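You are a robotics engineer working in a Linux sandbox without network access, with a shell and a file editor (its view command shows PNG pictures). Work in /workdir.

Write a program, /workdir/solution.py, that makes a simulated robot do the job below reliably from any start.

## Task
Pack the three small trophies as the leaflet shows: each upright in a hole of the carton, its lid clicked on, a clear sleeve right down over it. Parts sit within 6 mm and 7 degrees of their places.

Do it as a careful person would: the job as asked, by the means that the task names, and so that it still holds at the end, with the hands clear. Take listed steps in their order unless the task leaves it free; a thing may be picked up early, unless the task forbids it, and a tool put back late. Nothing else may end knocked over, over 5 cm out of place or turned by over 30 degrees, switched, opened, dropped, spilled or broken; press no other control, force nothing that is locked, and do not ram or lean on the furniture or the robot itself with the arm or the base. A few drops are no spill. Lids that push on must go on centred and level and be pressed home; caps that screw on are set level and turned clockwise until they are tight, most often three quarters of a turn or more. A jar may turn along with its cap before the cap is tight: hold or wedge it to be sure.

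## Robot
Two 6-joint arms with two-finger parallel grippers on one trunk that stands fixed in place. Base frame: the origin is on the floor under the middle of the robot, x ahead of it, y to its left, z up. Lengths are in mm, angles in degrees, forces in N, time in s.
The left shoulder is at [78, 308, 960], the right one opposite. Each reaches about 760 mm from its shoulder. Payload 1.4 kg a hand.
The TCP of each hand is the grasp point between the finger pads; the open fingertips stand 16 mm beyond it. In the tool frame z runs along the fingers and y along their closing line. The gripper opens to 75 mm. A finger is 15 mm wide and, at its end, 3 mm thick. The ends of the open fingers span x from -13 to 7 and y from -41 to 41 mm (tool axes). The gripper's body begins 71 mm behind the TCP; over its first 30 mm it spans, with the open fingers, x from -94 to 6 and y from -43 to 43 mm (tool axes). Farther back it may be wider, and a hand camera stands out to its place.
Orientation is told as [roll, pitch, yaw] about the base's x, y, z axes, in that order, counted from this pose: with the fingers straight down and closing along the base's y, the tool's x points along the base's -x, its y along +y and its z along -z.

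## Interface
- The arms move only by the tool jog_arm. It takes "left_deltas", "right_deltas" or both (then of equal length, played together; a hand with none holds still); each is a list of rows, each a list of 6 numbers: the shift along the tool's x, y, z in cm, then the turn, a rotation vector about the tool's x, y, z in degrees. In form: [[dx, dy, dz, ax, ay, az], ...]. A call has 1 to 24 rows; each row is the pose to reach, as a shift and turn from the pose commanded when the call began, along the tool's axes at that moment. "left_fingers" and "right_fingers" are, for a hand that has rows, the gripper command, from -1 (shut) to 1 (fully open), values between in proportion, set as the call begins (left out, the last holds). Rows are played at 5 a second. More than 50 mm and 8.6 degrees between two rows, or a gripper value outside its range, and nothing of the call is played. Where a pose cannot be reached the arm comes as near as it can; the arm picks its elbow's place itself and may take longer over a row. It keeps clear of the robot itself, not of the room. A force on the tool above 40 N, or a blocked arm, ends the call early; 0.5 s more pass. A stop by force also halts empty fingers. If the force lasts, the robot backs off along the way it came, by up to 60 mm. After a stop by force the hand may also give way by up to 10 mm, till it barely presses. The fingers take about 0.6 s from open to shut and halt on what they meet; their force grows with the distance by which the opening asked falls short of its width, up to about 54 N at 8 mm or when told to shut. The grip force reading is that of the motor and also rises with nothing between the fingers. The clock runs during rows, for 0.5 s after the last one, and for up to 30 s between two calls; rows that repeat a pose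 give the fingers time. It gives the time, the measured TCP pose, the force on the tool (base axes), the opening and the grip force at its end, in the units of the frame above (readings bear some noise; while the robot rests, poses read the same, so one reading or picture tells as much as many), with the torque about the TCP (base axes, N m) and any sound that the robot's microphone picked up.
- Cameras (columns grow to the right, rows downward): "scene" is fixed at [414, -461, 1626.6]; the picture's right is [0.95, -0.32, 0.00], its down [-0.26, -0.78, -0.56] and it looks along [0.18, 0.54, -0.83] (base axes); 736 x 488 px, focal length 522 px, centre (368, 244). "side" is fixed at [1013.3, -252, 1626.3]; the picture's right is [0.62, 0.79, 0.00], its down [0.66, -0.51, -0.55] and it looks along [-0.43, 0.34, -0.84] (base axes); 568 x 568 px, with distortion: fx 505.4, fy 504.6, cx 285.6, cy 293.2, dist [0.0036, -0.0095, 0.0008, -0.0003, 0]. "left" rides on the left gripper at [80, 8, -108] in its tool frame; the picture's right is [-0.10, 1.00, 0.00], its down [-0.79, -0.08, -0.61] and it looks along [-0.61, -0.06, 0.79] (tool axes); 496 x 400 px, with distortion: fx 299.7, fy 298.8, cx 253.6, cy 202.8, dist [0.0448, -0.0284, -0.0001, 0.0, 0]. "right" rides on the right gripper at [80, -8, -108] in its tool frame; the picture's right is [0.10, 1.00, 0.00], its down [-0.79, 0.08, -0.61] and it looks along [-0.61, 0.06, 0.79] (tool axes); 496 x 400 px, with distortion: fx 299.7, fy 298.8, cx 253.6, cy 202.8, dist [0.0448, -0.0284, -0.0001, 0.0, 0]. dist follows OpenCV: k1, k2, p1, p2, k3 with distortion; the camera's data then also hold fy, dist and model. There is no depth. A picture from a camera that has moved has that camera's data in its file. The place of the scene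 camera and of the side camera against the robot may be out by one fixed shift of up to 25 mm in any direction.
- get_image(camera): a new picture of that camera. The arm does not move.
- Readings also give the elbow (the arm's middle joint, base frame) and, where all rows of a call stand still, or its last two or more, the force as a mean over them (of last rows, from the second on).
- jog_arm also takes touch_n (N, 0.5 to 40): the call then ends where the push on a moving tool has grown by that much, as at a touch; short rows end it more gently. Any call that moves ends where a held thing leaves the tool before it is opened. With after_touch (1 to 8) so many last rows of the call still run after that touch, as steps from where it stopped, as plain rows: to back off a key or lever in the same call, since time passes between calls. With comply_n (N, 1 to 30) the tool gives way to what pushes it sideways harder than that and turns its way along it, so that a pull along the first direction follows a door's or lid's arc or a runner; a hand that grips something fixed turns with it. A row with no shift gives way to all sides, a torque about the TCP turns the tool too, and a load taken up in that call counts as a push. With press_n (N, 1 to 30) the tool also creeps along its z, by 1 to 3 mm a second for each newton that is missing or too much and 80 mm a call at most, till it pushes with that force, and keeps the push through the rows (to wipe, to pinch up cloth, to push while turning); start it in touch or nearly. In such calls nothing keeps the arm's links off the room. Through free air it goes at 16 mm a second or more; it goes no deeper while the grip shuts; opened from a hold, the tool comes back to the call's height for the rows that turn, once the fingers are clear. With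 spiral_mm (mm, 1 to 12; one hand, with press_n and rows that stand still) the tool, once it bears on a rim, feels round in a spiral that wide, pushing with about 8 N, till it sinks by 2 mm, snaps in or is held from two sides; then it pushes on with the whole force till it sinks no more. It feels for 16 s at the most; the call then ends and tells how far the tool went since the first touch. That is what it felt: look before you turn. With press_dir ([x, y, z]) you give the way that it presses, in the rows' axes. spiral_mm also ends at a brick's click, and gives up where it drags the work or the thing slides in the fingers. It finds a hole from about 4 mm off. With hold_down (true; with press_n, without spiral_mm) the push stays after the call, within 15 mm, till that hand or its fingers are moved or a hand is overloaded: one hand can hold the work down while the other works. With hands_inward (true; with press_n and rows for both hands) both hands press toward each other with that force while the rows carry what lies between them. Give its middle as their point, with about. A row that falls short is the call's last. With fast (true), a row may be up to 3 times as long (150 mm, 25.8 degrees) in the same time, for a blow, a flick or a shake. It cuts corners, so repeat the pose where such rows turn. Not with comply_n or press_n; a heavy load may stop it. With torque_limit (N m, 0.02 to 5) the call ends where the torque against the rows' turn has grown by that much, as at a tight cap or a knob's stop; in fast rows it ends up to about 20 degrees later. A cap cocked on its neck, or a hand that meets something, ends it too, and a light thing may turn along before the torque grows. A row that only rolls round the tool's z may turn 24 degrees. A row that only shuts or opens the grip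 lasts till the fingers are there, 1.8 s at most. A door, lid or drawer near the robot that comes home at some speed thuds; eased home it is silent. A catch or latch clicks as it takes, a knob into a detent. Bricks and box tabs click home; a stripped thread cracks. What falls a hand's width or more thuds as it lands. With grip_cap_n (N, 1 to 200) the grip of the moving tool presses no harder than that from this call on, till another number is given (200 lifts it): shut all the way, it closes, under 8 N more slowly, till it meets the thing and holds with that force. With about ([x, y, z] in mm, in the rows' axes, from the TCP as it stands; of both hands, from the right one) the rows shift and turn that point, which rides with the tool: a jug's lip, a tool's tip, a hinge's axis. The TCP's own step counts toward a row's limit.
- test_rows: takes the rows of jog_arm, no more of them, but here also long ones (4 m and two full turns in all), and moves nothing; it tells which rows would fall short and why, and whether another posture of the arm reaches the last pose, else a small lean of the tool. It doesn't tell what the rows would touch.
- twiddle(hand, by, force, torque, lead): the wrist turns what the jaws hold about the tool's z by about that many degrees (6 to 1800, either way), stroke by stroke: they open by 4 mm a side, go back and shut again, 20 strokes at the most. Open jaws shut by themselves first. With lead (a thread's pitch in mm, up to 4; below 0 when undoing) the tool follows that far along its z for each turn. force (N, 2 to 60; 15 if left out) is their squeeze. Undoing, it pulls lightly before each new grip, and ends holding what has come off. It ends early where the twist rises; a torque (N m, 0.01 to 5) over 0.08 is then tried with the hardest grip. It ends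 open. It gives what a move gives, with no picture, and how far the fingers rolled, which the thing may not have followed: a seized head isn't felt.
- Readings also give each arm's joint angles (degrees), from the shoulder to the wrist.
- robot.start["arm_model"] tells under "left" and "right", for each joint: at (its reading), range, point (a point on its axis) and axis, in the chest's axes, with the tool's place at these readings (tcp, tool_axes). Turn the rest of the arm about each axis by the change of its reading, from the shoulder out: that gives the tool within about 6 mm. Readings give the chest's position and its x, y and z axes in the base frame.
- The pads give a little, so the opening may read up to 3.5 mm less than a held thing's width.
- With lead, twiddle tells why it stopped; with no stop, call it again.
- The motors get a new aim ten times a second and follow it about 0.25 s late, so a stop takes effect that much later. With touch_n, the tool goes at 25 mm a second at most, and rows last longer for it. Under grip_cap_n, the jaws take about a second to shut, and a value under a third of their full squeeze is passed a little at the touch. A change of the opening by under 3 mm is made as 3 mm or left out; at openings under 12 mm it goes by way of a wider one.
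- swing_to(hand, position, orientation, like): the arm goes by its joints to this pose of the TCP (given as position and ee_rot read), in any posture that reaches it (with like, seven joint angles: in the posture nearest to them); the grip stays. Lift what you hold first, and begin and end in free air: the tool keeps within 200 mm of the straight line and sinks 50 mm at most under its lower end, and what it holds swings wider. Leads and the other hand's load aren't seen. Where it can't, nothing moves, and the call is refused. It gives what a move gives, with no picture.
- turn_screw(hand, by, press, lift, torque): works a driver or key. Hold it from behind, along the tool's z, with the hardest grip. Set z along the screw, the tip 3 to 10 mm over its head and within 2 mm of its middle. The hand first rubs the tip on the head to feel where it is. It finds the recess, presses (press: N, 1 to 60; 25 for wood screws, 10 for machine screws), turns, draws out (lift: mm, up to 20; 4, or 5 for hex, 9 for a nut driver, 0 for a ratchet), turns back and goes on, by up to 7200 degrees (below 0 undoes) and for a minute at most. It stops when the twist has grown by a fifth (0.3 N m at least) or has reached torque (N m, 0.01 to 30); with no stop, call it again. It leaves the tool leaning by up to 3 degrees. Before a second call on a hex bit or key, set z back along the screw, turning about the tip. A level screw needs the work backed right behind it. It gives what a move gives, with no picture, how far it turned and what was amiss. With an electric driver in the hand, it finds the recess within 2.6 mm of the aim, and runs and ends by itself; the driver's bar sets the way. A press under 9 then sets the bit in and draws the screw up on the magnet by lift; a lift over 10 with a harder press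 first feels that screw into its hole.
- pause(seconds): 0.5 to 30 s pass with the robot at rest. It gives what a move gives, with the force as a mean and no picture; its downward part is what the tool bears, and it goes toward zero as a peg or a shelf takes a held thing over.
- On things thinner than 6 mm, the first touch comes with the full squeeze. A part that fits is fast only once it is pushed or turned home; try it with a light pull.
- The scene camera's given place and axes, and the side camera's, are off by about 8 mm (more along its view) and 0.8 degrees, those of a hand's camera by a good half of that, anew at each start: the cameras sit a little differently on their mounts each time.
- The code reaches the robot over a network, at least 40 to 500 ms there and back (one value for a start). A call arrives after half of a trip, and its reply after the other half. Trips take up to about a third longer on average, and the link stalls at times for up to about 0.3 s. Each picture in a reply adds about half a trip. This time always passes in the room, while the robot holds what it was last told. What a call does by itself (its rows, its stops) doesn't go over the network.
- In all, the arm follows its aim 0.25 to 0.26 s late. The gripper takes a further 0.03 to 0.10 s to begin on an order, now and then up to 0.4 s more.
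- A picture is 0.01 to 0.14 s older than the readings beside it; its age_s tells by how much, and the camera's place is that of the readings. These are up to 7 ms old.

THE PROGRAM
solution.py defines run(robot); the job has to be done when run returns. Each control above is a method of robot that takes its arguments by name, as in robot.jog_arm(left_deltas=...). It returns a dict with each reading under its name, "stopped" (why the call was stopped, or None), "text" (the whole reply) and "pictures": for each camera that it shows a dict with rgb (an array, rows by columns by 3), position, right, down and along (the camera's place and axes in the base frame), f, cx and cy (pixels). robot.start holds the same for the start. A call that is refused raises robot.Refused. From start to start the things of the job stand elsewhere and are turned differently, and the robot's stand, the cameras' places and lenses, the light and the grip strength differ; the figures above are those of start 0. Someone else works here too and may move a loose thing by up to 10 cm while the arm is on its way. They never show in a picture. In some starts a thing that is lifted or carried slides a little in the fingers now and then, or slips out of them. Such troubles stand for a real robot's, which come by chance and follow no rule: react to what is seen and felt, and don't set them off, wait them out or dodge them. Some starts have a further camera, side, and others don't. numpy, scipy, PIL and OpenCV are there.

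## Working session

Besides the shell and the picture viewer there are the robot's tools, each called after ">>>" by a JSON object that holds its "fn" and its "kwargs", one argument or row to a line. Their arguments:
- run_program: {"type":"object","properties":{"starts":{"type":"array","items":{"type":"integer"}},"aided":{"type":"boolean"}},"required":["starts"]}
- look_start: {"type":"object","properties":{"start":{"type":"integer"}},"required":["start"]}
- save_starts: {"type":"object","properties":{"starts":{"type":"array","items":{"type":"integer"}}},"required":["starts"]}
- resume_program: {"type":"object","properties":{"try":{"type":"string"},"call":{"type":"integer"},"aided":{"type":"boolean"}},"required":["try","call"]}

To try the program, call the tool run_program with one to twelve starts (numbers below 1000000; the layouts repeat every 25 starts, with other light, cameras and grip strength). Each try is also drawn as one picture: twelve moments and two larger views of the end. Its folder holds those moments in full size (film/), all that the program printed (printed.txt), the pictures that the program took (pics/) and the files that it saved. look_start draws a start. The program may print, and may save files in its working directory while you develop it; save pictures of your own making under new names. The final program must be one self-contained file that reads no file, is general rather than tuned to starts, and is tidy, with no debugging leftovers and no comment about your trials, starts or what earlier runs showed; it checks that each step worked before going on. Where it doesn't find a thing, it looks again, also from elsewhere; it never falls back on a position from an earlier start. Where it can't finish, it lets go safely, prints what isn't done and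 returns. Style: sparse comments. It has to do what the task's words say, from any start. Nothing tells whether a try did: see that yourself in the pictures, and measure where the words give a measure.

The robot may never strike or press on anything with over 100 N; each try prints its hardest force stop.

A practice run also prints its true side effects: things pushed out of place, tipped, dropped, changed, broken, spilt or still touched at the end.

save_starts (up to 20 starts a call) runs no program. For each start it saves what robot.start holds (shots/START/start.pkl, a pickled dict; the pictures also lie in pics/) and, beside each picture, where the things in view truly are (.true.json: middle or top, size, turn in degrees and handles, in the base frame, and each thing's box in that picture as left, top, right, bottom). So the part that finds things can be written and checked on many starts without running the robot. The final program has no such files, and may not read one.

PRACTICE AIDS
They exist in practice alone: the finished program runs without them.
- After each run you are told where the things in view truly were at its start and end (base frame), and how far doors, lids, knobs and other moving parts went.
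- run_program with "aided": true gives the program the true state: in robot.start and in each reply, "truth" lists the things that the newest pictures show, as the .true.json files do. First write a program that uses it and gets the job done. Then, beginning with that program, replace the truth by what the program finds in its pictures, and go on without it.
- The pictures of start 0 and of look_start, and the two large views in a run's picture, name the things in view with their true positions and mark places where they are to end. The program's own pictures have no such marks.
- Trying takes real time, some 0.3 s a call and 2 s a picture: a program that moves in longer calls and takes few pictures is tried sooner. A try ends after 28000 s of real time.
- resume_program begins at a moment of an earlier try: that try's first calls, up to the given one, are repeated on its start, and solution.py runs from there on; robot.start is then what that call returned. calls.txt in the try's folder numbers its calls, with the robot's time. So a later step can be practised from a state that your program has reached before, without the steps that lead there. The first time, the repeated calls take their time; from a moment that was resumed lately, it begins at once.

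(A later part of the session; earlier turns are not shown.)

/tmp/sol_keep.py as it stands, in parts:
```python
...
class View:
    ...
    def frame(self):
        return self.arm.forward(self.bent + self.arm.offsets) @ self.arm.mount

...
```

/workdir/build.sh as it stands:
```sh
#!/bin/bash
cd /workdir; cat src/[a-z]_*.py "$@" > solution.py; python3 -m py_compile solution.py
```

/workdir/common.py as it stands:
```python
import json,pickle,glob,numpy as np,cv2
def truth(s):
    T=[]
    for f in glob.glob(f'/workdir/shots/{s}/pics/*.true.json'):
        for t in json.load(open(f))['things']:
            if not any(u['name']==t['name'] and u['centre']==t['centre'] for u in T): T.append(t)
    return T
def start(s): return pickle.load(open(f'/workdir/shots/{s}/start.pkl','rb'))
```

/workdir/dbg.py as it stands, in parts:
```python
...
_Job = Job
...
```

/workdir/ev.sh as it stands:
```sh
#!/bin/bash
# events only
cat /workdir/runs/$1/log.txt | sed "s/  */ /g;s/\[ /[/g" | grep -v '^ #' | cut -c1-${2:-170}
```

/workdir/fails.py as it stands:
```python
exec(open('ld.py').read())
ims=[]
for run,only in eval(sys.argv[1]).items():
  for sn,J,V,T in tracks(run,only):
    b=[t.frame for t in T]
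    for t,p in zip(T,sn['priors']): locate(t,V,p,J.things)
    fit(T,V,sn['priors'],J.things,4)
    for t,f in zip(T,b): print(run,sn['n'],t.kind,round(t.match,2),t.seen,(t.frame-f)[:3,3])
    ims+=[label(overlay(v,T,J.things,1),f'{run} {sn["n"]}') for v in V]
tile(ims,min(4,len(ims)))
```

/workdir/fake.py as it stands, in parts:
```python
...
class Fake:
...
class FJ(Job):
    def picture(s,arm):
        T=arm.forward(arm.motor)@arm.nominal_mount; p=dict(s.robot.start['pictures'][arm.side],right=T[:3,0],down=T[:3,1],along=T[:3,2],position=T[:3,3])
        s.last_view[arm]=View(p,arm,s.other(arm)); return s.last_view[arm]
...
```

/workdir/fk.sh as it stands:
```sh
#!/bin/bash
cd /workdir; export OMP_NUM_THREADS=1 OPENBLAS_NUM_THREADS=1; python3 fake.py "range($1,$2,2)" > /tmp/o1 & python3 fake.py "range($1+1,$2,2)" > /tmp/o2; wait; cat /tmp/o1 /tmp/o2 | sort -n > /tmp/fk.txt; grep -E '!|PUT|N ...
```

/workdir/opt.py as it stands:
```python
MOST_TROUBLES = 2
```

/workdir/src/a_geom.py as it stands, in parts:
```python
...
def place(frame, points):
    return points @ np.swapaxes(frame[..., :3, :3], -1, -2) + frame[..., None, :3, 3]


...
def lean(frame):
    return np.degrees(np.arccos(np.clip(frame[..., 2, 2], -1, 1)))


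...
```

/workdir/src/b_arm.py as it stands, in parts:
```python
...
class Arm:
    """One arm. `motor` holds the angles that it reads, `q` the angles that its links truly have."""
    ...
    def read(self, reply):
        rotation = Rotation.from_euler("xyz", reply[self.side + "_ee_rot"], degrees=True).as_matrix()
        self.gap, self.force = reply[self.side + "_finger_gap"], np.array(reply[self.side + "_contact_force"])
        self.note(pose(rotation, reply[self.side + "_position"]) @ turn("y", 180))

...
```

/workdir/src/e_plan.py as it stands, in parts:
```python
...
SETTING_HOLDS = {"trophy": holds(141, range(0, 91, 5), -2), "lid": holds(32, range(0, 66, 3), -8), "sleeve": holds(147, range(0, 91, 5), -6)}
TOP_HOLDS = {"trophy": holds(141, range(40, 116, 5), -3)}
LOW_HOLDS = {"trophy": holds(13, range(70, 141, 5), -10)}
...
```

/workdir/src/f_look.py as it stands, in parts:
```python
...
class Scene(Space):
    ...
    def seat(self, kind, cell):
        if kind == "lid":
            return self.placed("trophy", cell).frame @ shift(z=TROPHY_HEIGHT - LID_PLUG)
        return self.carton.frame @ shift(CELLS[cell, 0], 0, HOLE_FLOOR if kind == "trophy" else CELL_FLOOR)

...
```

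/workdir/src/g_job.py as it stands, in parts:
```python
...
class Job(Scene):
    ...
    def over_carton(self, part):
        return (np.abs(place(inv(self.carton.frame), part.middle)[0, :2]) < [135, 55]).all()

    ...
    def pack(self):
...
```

```bash
cd /workdir && cat > t3.py <<'E'
import sys; sys.argv=['','[]']
exec(open('fake.py').read())
rb=Fake(0); J=rb.job=FJ(rb); J.out=[]
S=Arm.send
def send(a,aims,*x,**k):
    r=S(a,aims,*x,**k)
    if a.held and J.over_carton(a.held): print(len(aims),(a.motor-a.aim),a.held.frame[:3,3],lean(a.held.frame))
    return r
Arm.send=send
MOST_TROUBLES=0
try: J.pack()
except Trouble: pass
print(J.seat('trophy',0))
E
python3 t3.py | head -24
```

```text
26 [ 0. -0. -0.  0.  0.  0.] [542.26 125.8  798.99] 0.018114586410716123
2 [-0.  0. -0.  0. -0. -0.] [542.48 126.29 799.05] 0.017324437792392403
3 [ 0. -0.  0. -0.  0.  0.] [542.47 126.3  775.94] 0.01915384703480285
2 [ 0.  0. -0. -0. -0.  0.] [542.37 126.09 775.99] 0.02158731391543363
2 [-0.  0. -0.  0. -0. -0.] [542.47 126.25 776.06] 0.02158519384502644
2 [ 0.  0. -0.  0.  0. -0.] [542.44 126.21 776.04] 0.021059040190424816
2 [ 0. -0.  0. -0. -0. -0.] [542.45 126.22 776.04] 0.021345950633616852
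2 [ 0.  0. -0.  0.  0. -0.] [542.44 126.22 776.04] 0.02156738925052483
2 [-0. -0.  0.  0. -0. -0.] [542.44 126.22 776.03] 0.02175419160646336
3 [-0.  0. -0.  0. -0. -0.] [542.39 126.28 798.94] 0.041367196803509
Trying again: the trophy will not line up.
[[  0.07   1.     0.   542.35]
 [ -1.     0.07   0.   125.8 ]
 [  0.     0.     1.   747.  ]
 [  0.     0.     0.     1.  ]]
```

```bash
cd /workdir && sed -i 's/T=arm.forward(arm.motor)@arm.nominal_mount;/T=arm.nominal_base@inv(arm.base)@arm.forward(arm.motor)@arm.nominal_mount;/' fake.py && sed -i 's/holds(141, range(40, 116, 5), -3)/holds(141, range(40, 126, 5), -3)/' src/e_plan.py && ls shots | wc -l && time ./fk.sh 0 50
```

```text
100
Still running in the background as job /tmp/bash_jobs.1000/e97d4c2e0fc7 (pid 6488).
```

```bash
cd /workdir && cat >> dbg.py <<'E'
_settle = Arm.settle
def settle(a, goal, point=(0,0,0), *x, **k):
    m = lambda: (place(a.tool, np.array([point], float)) - place(goal, np.array([point], float)))[0].round(1)
    b, n = m(), len(a.robot.log); _settle(a, goal, point, *x, **k)
    if len(a.robot.log) > n: print('  # settle', len(a.robot.log)-n, b, '->', m())
Arm.settle = settle
_creep = _Job.creep
def creep(s, arm, goal, *a):
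    r = _creep(s, arm, goal, *a); print('   creep', a, r, (arm.held.frame - goal @ arm.hold)[:3,3].round(1), f'#{len(s.robot.log)-1}'); return r
_Job.creep = creep
E
echo "MOST_TROUBLES = 5" > opt.py; ./build.sh dev.py dbg.py opt.py; cat /tmp/o1 /tmp/o2 | cut -c1-200 | tail -5
```

```text
33  tL^-55>0 tL_85 tR^30>2 tL_85 tR^25>1 lR^42>1 lR^39>2 lR^45>0 sR^40>2 sR^45>0 sR^45>1 533s 39
35  tL_95 tR^45>2 tL_90 tR^60>0 tL^-60 tR_-105 tL^60>1 lR^51>1 lR^30>2 lR^51>0 sR^50>2 sR^70>0 sR^60>1 570s 24
37  tL^-55>0 tL_85 tR^40>2 tL_85 tR^30>1 lR^42>0 lR^42>2 lR^39>1 sR^40>2 sR^45>0 sR^45>1 509s 32
39  tL^-55>0 tL_85 tR^30>2 tL_85 tR^25>1 lR^42>1 lR^48>0 lR^39>2 sR^40>2 sR^45>0 sR^50>1 495s 31
43  tL^-60>0 tL_90 tR^25>2 tL_85 tR^40>1 lR^45>2 lR^48>0 lR^42>1 sR^45>2 sR^65>0 sR^55>1 536s 25
```

>>> {"fn": "run_program", "kwargs": {
  "starts": [100,101,102,103,104,105,106,107],
  "aided": true
}}

```text
start 100: the program ran to its end; ended at 839 s after 542 calls; force stops 0; side effects: none; picture: runs/026_start100/film.png
truly, at the start (base frame, mm): three-cell carton middle [503.0, -9.0, 767.0], turned -86.0 degrees; small trophy middle [509.0, 378.0, 777.0], turned 173.0 degrees; clear sleeve middle [483.0, -299.0, 832.0], turned -83.0 degrees; small trophy middle [514.0, 297.0, 777.0], turned 10.0 degrees; clear sleeve middle [584.0, -288.0, 832.0], turned -83.0 degrees; small trophy middle [514.0, 216.0, 777.0], turned -170.0 degrees; clear sleeve middle [685.0, -276.0, 832.0], turned -83.0 degrees; small lid middle [484.0, -207.0, 771.0], turned -83.0 degrees; small lid middle [574.0, -197.0, 771.0], turned -83.0 degrees; small lid middle [663.0, -186.0, 771.0], turned -83.0 degrees; champion plate middle [427.0, 521.0, 783.0], turned -85.0 degrees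; slotted block middle [427.0, 521.0, 762.0], turned -85.0 degrees; small crate middle [513.0, 297.0, 778.0], turned -88.0 degrees; two-handled cup middle [527.0, 519.0, 784.0], turned -85.0 degrees; knobbed lid middle [442.0, 642.0, 767.0], turned -85.0 degrees; sleeve tray middle [579.0, -248.0, 754.0], turned -83.0 degrees
truly, at the end (base frame, mm): three-cell carton middle [501.0, -8.0, 767.0], turned -86.0 degrees; small trophy middle [502.0, -86.0, 826.0], turned 144.0 degrees; clear sleeve middle [504.0, -91.0, 854.0], turned -57.0 degrees; small trophy middle [496.0, 77.0, 826.0], turned 86.0 degrees; clear sleeve middle [494.0, 71.0, 854.0], turned -54.0 degrees; small trophy middle [497.0, -5.0, 826.0], turned 139.0 degrees; clear sleeve middle [501.0, -8.0, 854.0], turned -46.0 degrees; small lid middle [501.0, -8.0, 914.0], turned -70.0 degrees; small lid middle [496.0, 73.0, 914.0], turned -36.0 degrees; small lid middle [505.0, -89.0, 914.0], turned -55.0 degrees; champion plate middle [427.0, 521.0, 783.0], turned -85.0 degrees; small crate middle [513.0, 297.0, 778.0], turned -88.0 degrees; slotted block middle [427.0, 521.0, 762.0], turned -85.0 degrees; two-handled cup middle [527.0, 519.0, 784.0], turned -85.0 degrees; folded yellow t-shirt middle [630.0, -497.0, 800.0], turned -85.0 degrees; sleeve tray middle [579.0, -248.0, 754.0], turned -83.0 degrees
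Trying again: the trophy is not where it was.
All three trophies are packed.

start 101: the program ran to its end; ended at 1323 s after 698 calls; force stops 0; side effects: none; picture: runs/026_start101/film.png
truly, at the start (base frame, mm): three-cell carton middle [396.0, 0.0, 754.0], turned -89.0 degrees; small trophy middle [460.0, 381.0, 764.0], turned 174.0 degrees; clear sleeve middle [320.0, -287.0, 819.0], turned -94.0 degrees; small trophy middle [466.0, 300.0, 764.0], turned 11.0 degrees; clear sleeve middle [434.0, -297.0, 819.0], turned 179.0 degrees; small trophy middle [468.0, 219.0, 764.0], turned -169.0 degrees; clear sleeve middle [524.0, -301.0, 819.0], turned -94.0 degrees; small lid middle [339.0, -196.0, 758.0], turned -94.0 degrees; small lid middle [428.0, -202.0, 758.0], turned -94.0 degrees; small lid middle [518.0, -208.0, 758.0], turned -94.0 degrees; small crate middle [465.0, 300.0, 765.0], turned -87.0 degrees; champion plate middle [377.0, 544.0, 770.0], turned -93.0 degrees; slotted block middle [377.0, 544.0, 749.0], turned -93.0 degrees; folded yellow t-shirt middle [437.0, -491.0, 787.0], turned -93.0 degrees; two-handled cup middle [477.0, 529.0, 771.0], turned -93.0 degrees; folded yellow t-shirt middle [445.0, -486.0, 765.0], turned -92.0 degrees
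truly, at the end (base frame, mm): three-cell carton middle [370.0, -19.0, 754.0], turned -99.0 degrees; small trophy middle [352.0, -97.0, 813.0], turned 151.0 degrees; clear sleeve middle [367.0, -20.0, 841.0], turned -45.0 degrees; small trophy middle [385.0, 64.0, 813.0], turned 62.0 degrees; clear sleeve middle [383.0, 62.0, 841.0], turned -146.0 degrees; small trophy middle [365.0, -19.0, 813.0], turned 171.0 degrees; clear sleeve middle [354.0, -100.0, 841.0], turned -62.0 degrees; small lid middle [383.0, 60.0, 900.0], turned -14.0 degrees; small lid middle [369.0, -19.0, 900.0], turned -46.0 degrees; small lid middle [355.0, -99.0, 900.0], turned -66.0 degrees; folded yellow t-shirt middle [437.0, -491.0, 787.0], turned -93.0 degrees; small crate middle [465.0, 300.0, 765.0], turned -87.0 degrees; folded yellow t-shirt middle [445.0, -486.0, 765.0], turned -92.0 degrees; champion plate middle [377.0, 544.0, 770.0], turned -93.0 degrees; two-handled cup middle [477.0, 529.0, 771.0], turned -93.0 degrees; sleeve tray middle [425.0, -254.0, 741.0], turned -94.0 degrees
Trying again: the trophy is not where it was.
Trying again: the trophy is not where it was.
Trying again: the right arm was held up (out of reach).
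Trying again: the sleeve is not where it was.
Trying again: the sleeve is not where it was.
All three trophies are packed.

start 102: the program ran to its end; ended at 831 s after 528 calls; force stops 0; side effects: none; picture: runs/026_start102/film.png
truly, at the start (base frame, mm): three-cell carton middle [493.0, -40.0, 753.0], turned -95.0 degrees; small trophy middle [514.0, 350.0, 763.0], turned 167.0 degrees; clear sleeve middle [416.0, -325.0, 818.0], turned -91.0 degrees; small trophy middle [510.0, 269.0, 763.0], turned 4.0 degrees; clear sleeve middle [518.0, -327.0, 818.0], turned -91.0 degrees; small trophy middle [500.0, 188.0, 763.0], turned -176.0 degrees; clear sleeve middle [620.0, -329.0, 818.0], turned -91.0 degrees; small lid middle [430.0, -233.0, 757.0], turned -91.0 degrees; small lid middle [520.0, -235.0, 757.0], turned -91.0 degrees; small lid middle [610.0, -237.0, 757.0], turned -91.0 degrees; champion plate middle [413.0, 515.0, 769.0], turned -92.0 degrees; slotted block middle [413.0, 515.0, 749.0], turned -92.0 degrees; small crate middle [508.0, 269.0, 764.0], turned -95.0 degrees; two-handled cup middle [513.0, 501.0, 770.0], turned -92.0 degrees; sleeve tray middle [519.0, -287.0, 740.0], turned -91.0 degrees; folded yellow t-shirt middle [489.0, -520.0, 786.0], turned -92.0 degrees
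truly, at the end (base frame, mm): three-cell carton middle [491.0, -39.0, 753.0], turned -95.0 degrees; small trophy middle [479.0, -119.0, 813.0], turned 164.0 degrees; clear sleeve middle [482.0, -119.0, 840.0], turned -66.0 degrees; small trophy middle [499.0, 46.0, 813.0], turned 85.0 degrees; clear sleeve middle [499.0, 42.0, 840.0], turned -61.0 degrees; small trophy middle [486.0, -39.0, 813.0], turned 171.0 degrees; clear sleeve middle [489.0, -40.0, 840.0], turned -19.0 degrees; small lid middle [491.0, -39.0, 900.0], turned -28.0 degrees; small lid middle [483.0, -120.0, 900.0], turned -52.0 degrees; small lid middle [499.0, 41.0, 900.0], turned -39.0 degrees; champion plate middle [413.0, 515.0, 769.0], turned -92.0 degrees; folded yellow t-shirt middle [489.0, -520.0, 786.0], turned -92.0 degrees; small crate middle [508.0, 269.0, 764.0], turned -95.0 degrees; slotted block middle [413.0, 515.0, 749.0], turned -92.0 degrees; two-handled cup middle [513.0, 501.0, 770.0], turned -92.0 degrees; folded yellow t-shirt middle [497.0, -514.0, 765.0], turned -91.0 degrees
All three trophies are packed.

start 103: the program ran to its end; ended at 829 s after 514 calls; force stops 0; side effects: small sleeve is still touched; picture: runs/026_start103/film.png
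truly, at the start (base frame, mm): three-cell carton middle [492.0, -32.0, 757.0], turned -96.0 degrees; small trophy middle [503.0, 348.0, 767.0], turned 173.0 degrees; clear sleeve middle [389.0, -320.0, 822.0], turned -90.0 degrees; small trophy middle [507.0, 267.0, 767.0], turned 10.0 degrees; clear sleeve middle [491.0, -320.0, 822.0], turned -90.0 degrees; small trophy middle [507.0, 185.0, 767.0], turned -170.0 degrees; clear sleeve middle [593.0, -320.0, 822.0], turned -90.0 degrees; small lid middle [401.0, -228.0, 761.0], turned -90.0 degrees; small lid middle [491.0, -228.0, 761.0], turned -90.0 degrees; small lid middle [581.0, -228.0, 761.0], turned -90.0 degrees; champion plate middle [423.0, 511.0, 773.0], turned -92.0 degrees; slotted block middle [423.0, 511.0, 752.0], turned -92.0 degrees; small crate middle [506.0, 266.0, 768.0], turned -89.0 degrees; two-handled cup middle [523.0, 497.0, 774.0], turned -92.0 degrees; folded yellow t-shirt middle [496.0, -524.0, 790.0], turned -92.0 degrees; sleeve tray middle [491.0, -280.0, 744.0], turned -90.0 degrees
truly, at the end (base frame, mm): three-cell carton middle [493.0, -32.0, 757.0], turned -97.0 degrees; small trophy middle [488.0, -31.0, 816.0], turned 158.0 degrees; clear sleeve middle [484.0, -113.0, 844.0], turned -65.0 degrees; small trophy middle [502.0, 53.0, 816.0], turned 84.0 degrees; clear sleeve middle [501.0, 48.0, 844.0], turned -69.0 degrees; small trophy middle [480.0, -110.0, 816.0], turned 146.0 degrees; clear sleeve middle [489.0, -34.0, 1020.0], turned -46.0 degrees; small lid middle [502.0, 48.0, 903.0], turned -9.0 degrees; small lid middle [493.0, -32.0, 903.0], turned -39.0 degrees; small lid middle [484.0, -112.0, 903.0], turned -51.0 degrees; champion plate middle [423.0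, 511.0, 773.0], turned -92.0 degrees; small crate middle [506.0, 265.0, 768.0], turned -88.0 degrees; slotted block middle [423.0, 511.0, 752.0], turned -92.0 degrees; two-handled cup middle [523.0, 497.0, 774.0], turned -92.0 degrees; sleeve tray middle [491.0, -280.0, 744.0], turned -90.0 degrees
Traceback (most recent call last):
  File "solution.py", line 1547, in run
    try: body(rb)
         ~~~~^^^^
  File "solution.py", line 1593, in body
    try: _run(rb)
         ~~~~^^^^
  File "solution.py", line 1521, in run
    job.pack()
    ~~~~~~~~^^
  File "solution.py", line 1496, in pack
    self.survey(widely=self.in_a_row > 1)
    ~~~~~~~~~~~^^^^^^^^^^^^^^^^^^^^^^^^^^
  File "solution.py", line 1573, in survey
    try: super().survey(*a, **k)
         ~~~~~~~~~~~~~~^^^^^^^^^
  File "solution.py", line 1213, in survey
    for part in self.seek(kind, views, 3 - len(self.all(kind)), guesses, self.things, *area):
                ~~~~~~~~~^^^^^^^^^^^^^^^^^^^^^^^^^^^^^^^^^^^^^^^^^^^^^^^^^^^^^^^^^^^^^^^^^^^
  File "solution.py", line 1187, in seek
    locate(tried[-1], views, resting(tried[-1], 8, 3 if kind in PARTS else 8), known, 16 if kind == "crate" else 8)
    ~~~~~~^^^^^^^^^^^^^^^^^^^^^^^^^^^^^^^^^^^^^^^^^^^^^^^^^^^^^^^^^^^^^^^^^^^^^^^^^^^^^^^^^^^^^^^^^^^^^^^^^^^^^^^^^
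  File "solution.py", line 893, in locate
    fit([thing], views, [prior], others, reach, 20)
    ~~~^^^^^^^^^^^^^^^^^^^^^^^^^^^^^^^^^^^^^^^^^^^^
  File "solution.py", line 790, in fit
    points, normals, colours = in_sight(thing, view, others)
                               ~~~~~~~~^^^^^^^^^^^^^^^^^^^^^
  File "solution.py", line 748, in in_sight
    shown = sample(view.layers()[2], view.project(points)) > 0.99
            ~~~~~~^^^^^^^^^^^^^^^^^^^^^^^^^^^^^^^^^^^^^^^^
  File "solution.py", line 404, in sample
    flat = np.nan_to_num(pixels).reshape(-1, pixels.shape[-2], 2).astype(np.float32)
           ~~~~~~~~~~~~~~~~~~~~~~~~~~~~~^^^^^^^^^^^^^^^^^^^^^^^^^
ValueError: cannot reshape array of size 0 into shape (0,2)
Trying again: the sleeve is not where it was.

start 104: the program ran to its end; ended at 1129 s after 551 calls; force stops 0; side effects: none; picture: runs/026_start104/film.png
truly, at the start (base frame, mm): three-cell carton middle [543.0, -112.0, 765.0], turned -99.0 degrees; small trophy middle [590.0, 275.0, 775.0], turned 169.0 degrees; clear sleeve middle [493.0, -387.0, 830.0], turned -77.0 degrees; small trophy middle [589.0, 194.0, 775.0], turned 6.0 degrees; clear sleeve middle [601.0, -399.0, 830.0], turned -91.0 degrees; small trophy middle [583.0, 113.0, 775.0], turned -174.0 degrees; clear sleeve middle [703.0, -416.0, 830.0], turned -112.0 degrees; small lid middle [513.0, -305.0, 769.0], turned -91.0 degrees; small lid middle [603.0, -307.0, 769.0], turned -91.0 degrees; small lid middle [693.0, -309.0, 769.0], turned -91.0 degrees; sleeve tray middle [601.0, -359.0, 752.0], turned -91.0 degrees; folded yellow t-shirt middle [598.0, -605.0, 798.0], turned -91.0 degrees; folded yellow t-shirt middle [606.0, -600.0, 777.0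], turned -90.0 degrees; folded yellow t-shirt middle [598.0, -608.0, 756.0], turned -92.0 degrees; small crate middle [588.0, 194.0, 776.0], turned -92.0 degrees
truly, at the end (base frame, mm): three-cell carton middle [543.0, -111.0, 765.0], turned -99.0 degrees; small trophy middle [525.0, -189.0, 825.0], turned 159.0 degrees; clear sleeve middle [637.0, -94.0, 826.0], turned -48.0 degrees; small trophy middle [553.0, -33.0, 825.0], turned -151.0 degrees; clear sleeve middle [601.0, -399.0, 830.0], turned -91.0 degrees; small trophy middle [543.0, -106.0, 825.0], turned 92.0 degrees; clear sleeve middle [703.0, -416.0, 830.0], turned -112.0 degrees; small lid middle [557.0, -31.0, 912.0], turned -24.0 degrees; small lid middle [529.0, -191.0, 912.0], turned -60.0 degrees; small lid middle [543.0, -111.0, 912.0], turned -53.0 degrees; champion plate middle [496.0, 427.0, 781.0], turned -91.0 degrees; slotted block middle [496.0, 427.0, 761.0], turned -91.0 degrees; two-handled cup middle [596.0, 416.0, 782.0], turned -91.0 degrees; knobbed lid middle [522.0, 547.0, 765.0], turned -91.0 degrees; sleeve tray middle [601.0, -359.0, 752.0], turned -91.0 degrees; small crate middle [588.0, 194.0, 776.0], turned -92.0 degrees
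Trying again: the trophy is not where it was.
Trying again: the trophy is not where it was.
Trying again: the trophy is not where it was.
Trying again: the trophy is not where it was.
Trying again: the lid is not where it was.
Trying again: the sleeve will not line up.
Giving up: too much went wrong.
Not done: sleeve in cell 1, sleeve in cell 2, sleeve in cell 3.

start 105: the program ran to its end; ended at 397 s after 176 calls; force stops 0; side effects: none; picture: runs/026_start105/film.png
truly, at the start (base frame, mm): three-cell carton middle [361.0, 86.0, 750.0], turned -83.0 degrees; small trophy middle [369.0, 477.0, 760.0], turned 169.0 degrees; clear sleeve middle [324.0, -201.0, 815.0], turned -83.0 degrees; small trophy middle [368.0, 396.0, 760.0], turned 6.0 degrees; clear sleeve middle [425.0, -188.0, 815.0], turned -83.0 degrees; small trophy middle [361.0, 314.0, 760.0], turned -174.0 degrees; clear sleeve middle [526.0, -176.0, 815.0], turned -83.0 degrees; small lid middle [325.0, -108.0, 754.0], turned -83.0 degrees; small lid middle [414.0, -97.0, 754.0], turned -83.0 degrees; small lid middle [503.0, -86.0, 754.0], turned -83.0 degrees; small crate middle [366.0, 396.0, 761.0], turned -93.0 degrees; sleeve tray middle [420.0, -149.0, 737.0], turned -83.0 degrees; champion plate middle [261.0, 624.0, 766.0], turned -85.0 degrees; folded yellow t-shirt middle [470.0, -392.0, 783.0], turned -85.0 degrees; two-handled cup middle [361.0, 623.0, 767.0], turned -85.0 degrees; folded yellow t-shirt middle [477.0, -385.0, 762.0], turned -84.0 degrees
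truly, at the end (base frame, mm): three-cell carton middle [361.0, 86.0, 750.0], turned -83.0 degrees; small trophy middle [369.0, 477.0, 760.0], turned 169.0 degrees; clear sleeve middle [324.0, -201.0, 815.0], turned -83.0 degrees; small trophy middle [368.0, 396.0, 760.0], turned 6.0 degrees; clear sleeve middle [425.0, -188.0, 815.0], turned -83.0 degrees; small trophy middle [361.0, 314.0, 760.0], turned -174.0 degrees; clear sleeve middle [526.0, -176.0, 815.0], turned -83.0 degrees; small lid middle [325.0, -108.0, 754.0], turned -83.0 degrees; small lid middle [414.0, -97.0, 754.0], turned -83.0 degrees; small lid middle [503.0, -86.0, 754.0], turned -83.0 degrees; folded yellow t-shirt middle [470.0, -392.0, 783.0], turned -85.0 degrees; small crate middle [366.0, 396.0, 761.0], turned -93.0 degrees; folded yellow t-shirt middle [477.0, -385.0, 762.0], turned -84.0 degrees; folded yellow t-shirt middle [470.0, -394.0, 741.0], turned -86.0 degrees; two-handled cup middle [361.0, 623.0, 767.0], turned -85.0 degrees; sleeve tray middle [420.0, -149.0, 737.0], turned -83.0 degrees
Trying again: the left arm was held up (out of reach).
Trying again: the left arm was held up (out of reach).
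Trying again: the left arm was held up (out of reach).
Trying again: the left arm was held up (out of reach).
Trying again: the left arm was held up (out of reach).
Giving up: too much went wrong.
Not done: trophy in cell 1, trophy in cell 2, trophy in cell 3, lid in cell 1, lid in cell 2, lid in cell 3, sleeve in cell 1, sleeve in cell 2, sleev

start 106: the program ran to its end; ended at 875 s after 637 calls; force stops 0; side effects: none; picture: runs/026_start106/film.png
truly, at the start (base frame, mm): three-cell carton middle [558.0, -16.0, 761.0], turned -88.0 degrees; small trophy middle [608.0, 368.0, 771.0], turned 178.0 degrees; clear sleeve middle [566.0, -304.0, 826.0], turned -85.0 degrees; small trophy middle [620.0, 288.0, 771.0], turned 15.0 degrees; clear sleeve middle [668.0, -295.0, 826.0], turned -85.0 degrees; small trophy middle [626.0, 206.0, 771.0], turned -165.0 degrees; clear sleeve middle [769.0, -286.0, 826.0], turned -85.0 degrees; small lid middle [570.0, -211.0, 765.0], turned -85.0 degrees; small lid middle [660.0, -203.0, 765.0], turned -85.0 degrees; small lid middle [750.0, -196.0, 765.0], turned -85.0 degrees; sleeve tray middle [664.0, -255.0, 748.0], turned -85.0 degrees; folded yellow t-shirt middle [654.0, -503.0, 794.0], turned -88.0 degrees; folded yellow t-shirt middle [662.0, -497.0, 773.0], turned -87.0 degrees; folded yellow t-shirt middle [654.0, -505.0, 752.0], turned -89.0 degrees
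truly, at the end (base frame, mm): three-cell carton middle [561.0, -17.0, 761.0], turned -87.0 degrees; small trophy middle [564.0, -94.0, 820.0], turned 97.0 degrees; clear sleeve middle [562.0, -100.0, 848.0], turned -62.0 degrees; small trophy middle [557.0, 68.0, 820.0], turned 90.0 degrees; clear sleeve middle [554.0, 61.0, 848.0], turned -52.0 degrees; small trophy middle [558.0, -13.0, 820.0], turned 127.0 degrees; clear sleeve middle [559.0, -16.0, 848.0], turned 1.0 degrees; small lid middle [561.0, -17.0, 908.0], turned -49.0 degrees; small lid middle [565.0, -99.0, 908.0], turned -56.0 degrees; small lid middle [557.0, 63.0, 908.0], turned -43.0 degrees; champion plate middle [500.0, 523.0, 777.0], turned -88.0 degrees; slotted block middle [500.0, 523.0, 756.0], turned -88.0 degrees; small crate middle [618.0, 287.0, 772.0], turned -84.0 degrees; two-handled cup middle [600.0, 517.0, 778.0], turned -88.0 degrees; folded yellow t-shirt middle [654.0, -503.0, 794.0], turned -88.0 degrees
Trying again: the sleeve will not line up.
All three trophies are packed.

start 107: the program ran to its end; ended at 789 s after 525 calls; force stops 0; side effects: none; picture: runs/026_start107/film.png
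truly, at the start (base frame, mm): three-cell carton middle [404.0, 1.0, 759.0], turned -86.0 degrees; small trophy middle [451.0, 381.0, 769.0], turned 175.0 degrees; clear sleeve middle [398.0, -282.0, 824.0], turned -91.0 degrees; small trophy middle [458.0, 300.0, 769.0], turned 12.0 degrees; clear sleeve middle [500.0, -284.0, 824.0], turned -91.0 degrees; small trophy middle [461.0, 219.0, 769.0], turned -168.0 degrees; clear sleeve middle [602.0, -287.0, 824.0], turned -91.0 degrees; small lid middle [412.0, -190.0, 763.0], turned -91.0 degrees; small lid middle [502.0, -192.0, 763.0], turned -91.0 degrees; small lid middle [592.0, -194.0, 763.0], turned -91.0 degrees; champion plate middle [373.0, 541.0, 775.0], turned -90.0 degrees; small crate middle [457.0, 300.0, 770.0], turned -86.0 degrees; slotted block middle [373.0, 541.0, 754.0], turned -90.0 degrees; sleeve tray middle [501.0, -244.0, 746.0], turned -91.0 degrees; two-handled cup middle [473.0, 531.0, 776.0], turned -90.0 degrees; folded yellow t-shirt middle [496.0, -489.0, 792.0], turned -89.0 degrees
truly, at the end (base frame, mm): three-cell carton middle [404.0, 1.0, 759.0], turned -86.0 degrees; small trophy middle [399.0, 1.0, 818.0], turned -170.0 degrees; clear sleeve middle [410.0, -81.0, 846.0], turned -65.0 degrees; small trophy middle [399.0, 87.0, 818.0], turned 74.0 degrees; clear sleeve middle [397.0, 81.0, 846.0], turned -28.0 degrees; small trophy middle [405.0, -77.0, 818.0], turned 141.0 degrees; clear sleeve middle [404.0, 2.0, 846.0], turned -39.0 degrees; small lid middle [398.0, 82.0, 905.0], turned -16.0 degrees; small lid middle [403.0, 1.0, 905.0], turned -39.0 degrees; small lid middle [409.0, -79.0, 905.0], turned -45.0 degrees; small crate middle [457.0, 300.0, 770.0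], turned -86.0 degrees; champion plate middle [373.0, 541.0, 775.0], turned -90.0 degrees; folded yellow t-shirt middle [496.0, -489.0, 792.0], turned -89.0 degrees; two-handled cup middle [473.0, 531.0, 776.0], turned -90.0 degrees; folded yellow t-shirt middle [504.0, -483.0, 770.0], turned -88.0 degrees; slotted block middle [373.0, 541.0, 754.0], turned -90.0 degrees
Trying again: no lid can be reached.
All three trophies are packed.
```

```bash
cd /workdir && cat /tmp/bash_jobs.1000/e97d4c2e0fc7/stdout | cut -c1-330; for s in 100 101 103 104 105 106 107; do echo "--- $s"; ./ev.sh 026_start$s 150 | grep -B2 '^Trying' | grep -v '^--' | grep -v ' cal '; done
```

```text
100
22 tL^-55>0 tL_95 tR^45>2 tL_95 tR^60>1 lR^51>2 lR^51>1 !no lid can be reached. !no lid can be reached. FAIL too much went wrong 325s 14
total 46 doubles 9
--- 100
== grasp right trophy [579. 162.9 908.3] ax[0.09 -0.85 0.53] m0.43 n67 e2.2 h143 tilt 40 q [23.14 43.84 74.45 -2.39 63.36 55.21]
 track#151 trophy [578.6 163. 908.2] ax[0.09 -0.85 0.53] m0.22 n97 e0.6 moved [0. 0. 0.] 0.0deg 0.1s
Trying again: the trophy is not where it was.
--- 101
== grasp right trophy [600.4 -0.2 798.6] ax[0.08 -0.7 0.71] m0.36 n87 e1.8 h142 tilt 50 q [12.31 41.61 85.75 -0.32 74.99 45.86]
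 track#101 trophy [599.9 -0.7 798.8] ax[0.08 -0.7 0.71] m0.24 n87 e0.7 moved [0. 0. 0.] 0.0deg 0.1s
Trying again: the trophy is not where it was.
 track#135 trophy [399.8 -83.1 787.4] ax[-0. 0. 1.] m0.20 n156 e0.5 moved [0. 0. 0.] 0.0deg 0.3s
 track#135 carton [400.1 -0.7 734. ] ax[-0.01 -0. 1. ] m0.28 n304 e1.0 moved [0. 0. 0.] 0.0deg 0.3s
Trying again: the trophy is not where it was.
== advance lid #310 t=None
== grasp right lid [336. -202.2 740.1] ax[-0.01 0. 1. ] m0.42 n99 e2.6 h38 tilt 45 q [35.36 18.05 144.4 -0.51 131.92 63.57]
Trying again: the right arm was held up (out of reach).
 track#459 sleeve [371.9 -93.3 776.3] ax[-0.01 0. 1. ] m0.18 n201 e0.4 moved [0. 0. 0.] 0.0deg 0.4s
 track#459 carton [381. -13.4 734. ] ax[-0.01 0. 1. ] m0.56 n178 e4.5 moved [0. 0. 0.] 0.0deg 0.4s
Trying again: the sleeve is not where it was.
 track#479 carton [371.5 -20.2 735. ] ax[-0.01 0.01 1. ] m0.59 n198 e5.2 moved [0. 0. 0.] 0.0deg 0.4s
 track#479 lid2 [359.5 -99.6 884.5] ax[-0.02 0. 1. ] m0.43 n187 e3.6 moved [0. 0. 0.] 0.0deg 0.4s
Trying again: the sleeve is not where it was.
--- 103
 track#501 sleeve [490.9 -31.9 779.9] ax[-0. 0. 1.] m0.21 n259 e0.9 moved [0. 0. 0.] 0.0deg 0.3s
 track#501 carton [491.8 -32.2 736.8] ax[-0. -0. 1.] m0.56 n85 e3.1 moved [0. 0. 0.] 0.0deg 0.3s
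Trying again: the sleeve is not where it was.
--- 104
== grasp left trophy [662.6 190.7 764. ] ax[-0.99 0.04 0.1 ] m0.33 n418 e3.5 h142 tilt -55 q [13.6 42.84 97.5 11.97 95.36 10.09]
 track#52 trophy [662.6 190.7 764. ] ax[-0.99 0.04 0.1 ] m0.17 n79 e0.1 moved [0. 0. 0.] 0.0deg 0.1s
Trying again: the trophy is not where it was.
== grasp left trophy [663.5 188.6 764.3] ax[-0.99 0.05 0.09] m0.38 n256 e3.5 h142 tilt -55 q [13.69 42.88 97.72 11.33 95.26 9.79]
 track#79 trophy [663.5 188.6 764.3] ax[-0.99 0.05 0.09] m0.26 n71 e0.8 moved [0. 0. 0.] 0.0deg 0.1s
Trying again: the trophy is not where it was.
== grasp left trophy [662.6 188.9 763.9] ax[-0.99 0.05 0.09] m0.42 n445 e5.5 h142 tilt -55 q [13.58 42.76 98.03 11.16 95.08 9.5 ]
 track#155 trophy [662.6 188.9 763.9] ax[-0.99 0.05 0.09] m0.18 n74 e0.2 moved [0. 0. 0.] 0.0deg 0.1s
Trying again: the trophy is not where it was.
== grasp right trophy [484.8 141.5 860.8] ax[0.03 -0.9 0.42] m0.40 n75 e2.1 h142 tilt 50 q [28.93 25.26 117.95 -24.49 83.7 76.46]
 track#247 trophy [484.8 141.5 860.4] ax[0.03 -0.9 0.42] m0.25 n86 e0.9 moved [0. 0. 0.] 0.0deg 0.1s
Trying again: the trophy is not where it was.
== grasp right lid [511.6 -305.9 754.1] ax[-0. 0. 1.] m0.41 n190 e3.4 h37 tilt 51 q [7.47 33.24 123.14 -19.27 119.82 27.41]
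 track#396 lid [511.6 -305.9 754.1] ax[-0. 0. 1.] m0.14 n87 e-0.2 moved [0. 0. 0.] 0.0deg 0.1s
Trying again: the lid is not where it was.
 track#541 sleeve [530.5 -195.7 799.5] ax[-0.03 0.04 1. ] m0.44 n206 e4.2 moved [2.6 -4.9 6.9] 2.6deg 0.3s
 track#541 carton [541.2 -110.7 747.4] ax[-0. 0. 1.] m0.55 n149 e4.0 moved [-0.2 0.7 -0.9] 0.2deg 0.3s
Trying again: the sleeve will not line up.
--- 105
== grasp left trophy [443.9 393.4 748.6] ax[-1. 0.04 0.08] m0.39 n605 e5.6 h142 tilt -65 q [-25.41 12.66 148.49 1.46 80.88 -26.34]
 track#54 trophy [443.9 392.7 749.9] ax[-1. 0.04 0.07] m0.44 n98 e2.8 moved [0. -0.7 1.2] 0.7deg 0.1s
Trying again: the left arm was held up (out of reach).
== grasp left trophy [444. 392.5 749.8] ax[-1. 0.05 0.08] m0.39 n549 e5.4 h142 tilt -65 q [-25.48 12.42 148.49 1.63 80.67 -26.74]
 track#84 trophy [443.4 392.8 750.1] ax[-1. 0.04 0.07] m0.43 n98 e2.6 moved [-0.6 0.2 0.3] 0.5deg 0.1s
Trying again: the left arm was held up (out of reach).
== grasp left trophy [443.7 393.7 748.6] ax[-0.99 0.05 0.09] m0.39 n474 e5.0 h142 tilt -65 q [-25.53 12.7 147.75 2.72 80.96 -26.92]
 track#115 trophy [442.8 392.1 749.1] ax[-1. 0.04 0.08] m0.45 n97 e2.8 moved [-0.9 -1.5 0.4] 0.5deg 0.1s
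Trying again: the left arm was held up (out of reach).
== grasp left trophy [442.8 392.6 748.9] ax[-0.99 0.05 0.09] m0.48 n543 e7.4 h142 tilt -65 q [-25.54 12.46 148.08 2.57 80.85 -27.07]
 track#144 trophy [443.2 392.6 749.7] ax[-1. 0.04 0.08] m0.43 n98 e2.6 moved [0.4 -0.1 0.8] 0.7deg 0.1s
Trying again: the left arm was held up (out of reach).
== grasp left trophy [443.9 393.9 748.5] ax[-1. 0.04 0.07] m0.42 n603 e6.4 h142 tilt -65 q [-25.68 12.82 149.35 -0.26 80.52 -26.31]
 track#173 trophy [444.3 392.6 749.1] ax[-1. 0.04 0.06] m0.44 n98 e2.8 moved [0.5 -1.3 0.6] 0.4deg 0.1s
Trying again: the left arm was held up (out of reach).
--- 106
 track#413 sleeve [590. -101.9 797.6] ax[-0.21 0.03 0.98] m0.28 n132 e1.5 moved [28.6 -2.5 10.5] 11.2deg 0.3s
 track#413 carton [562.7 -19.2 742.7] ax[-0.02 0. 1. ] m0.69 n189 e6.4 moved [2.1 -0.4 -0.9] 0.2deg 0.3s
Trying again: the sleeve will not line up.
--- 107
 seated? lid 1 [-0.2 0.1 0.3] 0.5 True
== advance lid #292 t=None
Trying again: no lid can be reached.
```

View /workdir/runs/026_start100/film.png

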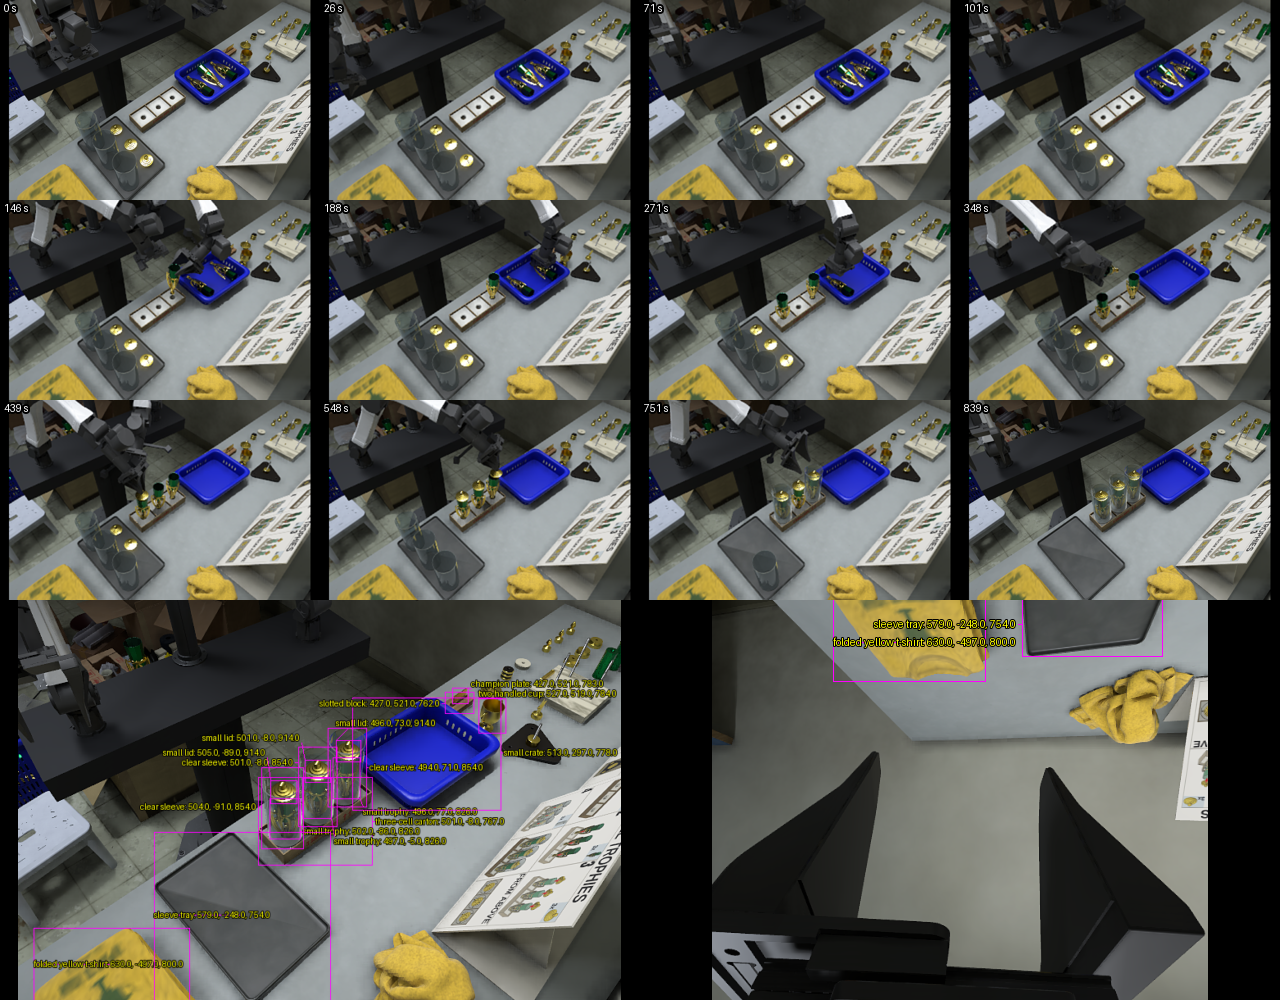

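```bash
cd /workdir && cat > seg.sh <<'E'
#!/bin/bash
# seg.sh run from to [width] : log lines between call numbers
awk -v a=$2 -v b=$3 '{ if (match($0,/^  #[0-9]+/)) n=substr($0,4,RLENGTH-3)+0; if (n>=a && n<=b) print }' /workdir/runs/$1/log.txt | sed "s/'left_fingers'/f/;s/'right_fingers'/f/;s/'grip_cap_n'/cap/;s/  */ /g;s/\[ /[/g;s/, / /g;s/ t=[0-9.]*//;s/ [0-9.]*s$//" | grep -v ' pic ' | cut -c1-${4:-170}
E
chmod +x seg.sh; ./seg.sh 026_start104 470 541 | grep -v carton | grep -v "# settle 1 \[.*\] -> " | awk '!/^ #[0-9]/ || NR%2==0'
```

```text
 #471 r 5 p [494.2 -387.1 934.5] F [-1.2 0.0 -1.3] gap 72.2 15.7 
== advance sleeve #471
== set_in right cell 2 q [12.17 17.75 110.17 3.07 89.63 0.03]
 #473 l 16 {f: 1.0} p [477.1 -61.3 919.6] F [-0.5 1.2 1.6] gap 74.7 0.0 
 track#477 sleeve [524. -193.6 946.7] ax[0.01 0. 1. ] m0.54 n136 e4.5 moved [-2.1 -1. 0.8] 0.3deg
 track#477 lid2 [530.7 -193.3 893.8] ax[0.01 0. 1. ] m0.47 n182 e4.1 moved [0.9 -2.2 -0.3] 0.2deg
 #478 r 2 p [531.8 -193.1 1092.7] F [-1.4 -0.1 -2.7] gap 72.2 14.8 
 #480 r 9 p [532.7 -191.7 1014.7] F [-1.0 -1.0 0.7] gap 72.2 14.7 
 track#484 sleeve [528.5 -193. 867. ] ax[0.01 0.01 1. ] m0.48 n186 e4.4 moved [0.2 -0.5 -0.1] 0.3deg
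 #486 r 1 p [533.1 -193.3 1017.9] F [-4.3 -0.9 -3.3] gap 72.2 14.7 
 # settle 3 [-1.5 -0.6 -3.6] -> [-0.5 0.3 -0.1]
 #489 r 1 p [533.0 -194.7 1011.5] F [1.3 0.5 0.9] gap 72.2 15.3 
 #491 r 1 p [534.6 -192.8 1011.7] F [4.2 0.3 1.6] gap 72.2 15.9 
 #493 r 1 p [532.2 -192.5 1006.0] F [0.0 -0.5 0.9] gap 72.2 15.2 
 #495 r 1 p [533.8 -192.9 1004.3] F [6.3 1.8 2.7] gap 72.2 15.4 
 creep (98 80) True [-0.1 -0.7 80.1] #496
 #499 l 14 {f: 1.0} p [458.8 -51.0 899.7] F [0.8 0.5 -1.5] gap 74.7 0.1 
 track#501 sleeve [526.9 -190.5 782.4] ax[0.01 -0.01 1. ] m0.34 n218 e2.8 moved [-1.2 1.8 -6.1] 0.8deg
 #502 r 1 p [527.5 -191.3 936.4] F [5.3 0.2 0.9] gap 72.2 15.5 
 #504 r 1 p [529.9 -190.3 946.9] F [-1.0 -0.2 -0.6] gap 72.2 15.4 
 #506 r 1 p [529.8 -190.2 944.8] F [-2.6 -0.8 -0.8] gap 72.2 15.0 
 # settle 5 [-0.4 -0.4 -8.7] -> [-0.5 0.2 0.1]
 #508 l 14 {f: 1.0} p [477.9 -60.8 918.9] F [3.5 -1.5 0.6] gap 74.7 0.1 
 track#510 sleeve [526.5 -189.2 797. ] ax[-0. -0. 1.] m0.46 n200 e4.3 moved [-0.5 0.3 6.1] 0.3deg
 #511 r 1 p [530.3 -191.0 938.7] F [0.3 0.0 1.4] gap 72.2 15.2 
 #513 r 1 p [531.8 -191.4 938.4] F [-7.4 -1.8 -3.2] gap 72.2 15.1 
 #515 r 1 p [530.2 -189.4 936.6] F [1.7 -0.3 0.0] gap 72.2 14.9 
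 # settle 5 [-1. 1.6 6.4] -> [-1.4 0.5 -1.5]
 #517 l 14 {f: 1.0} p [458.7 -50.3 899.2] F [-0.9 0.4 -1.0] gap 74.7 0.2 
 track#519 sleeve [525.1 -188.8 782.5] ax[0.01 -0.01 1. ] m0.34 n214 e2.8 moved [-0.6 1.3 -6.3] 0.8deg
 #520 r 1 p [528.9 -189.0 944.0] F [7.1 -0.6 -1.3] gap 72.2 15.2 
 # settle 2 [-1.9 1.4 -9.3] -> [-0.4 0.9 -0.3]
 track#525 sleeve [527.2 -191.2 798. ] ax[-0.01 0.02 1. ] m0.46 n209 e4.4 moved [0.8 -1.8 6.4] 1.0deg
 #527 r 1 p [529.2 -190.4 937.1] F [-1.8 1.1 -0.1] gap 72.2 15.0 
 #529 r 1 p [529.9 -190.3 937.4] F [3.6 -0.5 0.0] gap 72.2 14.8 
 # settle 5 [0. -1.3 7.3] -> [0.6 0.3 -0.7]
 track#534 sleeve [524.2 -184.6 783.2] ax[0.02 -0.04 1. ] m0.40 n214 e3.7 moved [-3.1 5. -6.6] 2.6deg
 #536 r 1 p [528.4 -190.3 944.4] F [0.0 0.8 -0.3] gap 72.2 15.3 
 # settle 2 [-2.1 0.3 -1.1] -> [-0.1 0.1 0.8]
 track#541 sleeve [530.5 -195.7 799.5] ax[-0.03 0.04 1. ] m0.44 n206 e4.2 moved [2.6 -4.9 6.9] 2.6deg
```

```bash
cd /workdir && python3 fails.py "{'026_start104':[519],'026_start106':[413],'026_start103':[501],'026_start101':[459]}" && python3 -c "
import cv2; im=cv2.imread('/tmp/o.png'); cv2.imwrite('/tmp/o.png',cv2.resize(im,None,fx=.8,fy=.8,interpolation=cv2.INTER_AREA))"
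```

```text
026_start104 519 sleeve 0.34 214 [-0.62  1.26 -6.31]
026_start104 519 carton 0.5 119 [-0.47  0.52  0.99]
026_start106 413 sleeve 0.28 132 [28.57 -2.54 10.54]
026_start106 413 carton 0.69 189 [ 2.1  -0.38 -0.9 ]
026_start103 501 sleeve 0.21 259 [-2.17  1.89 -7.96]
026_start103 501 carton 0.56 85 [ 0.75  0.29 -0.39]
026_start101 459 sleeve 0.18 201 [-17.69 -17.58  -5.86]
026_start101 459 carton 0.56 178 [-8.6  -5.4  -0.26]
```

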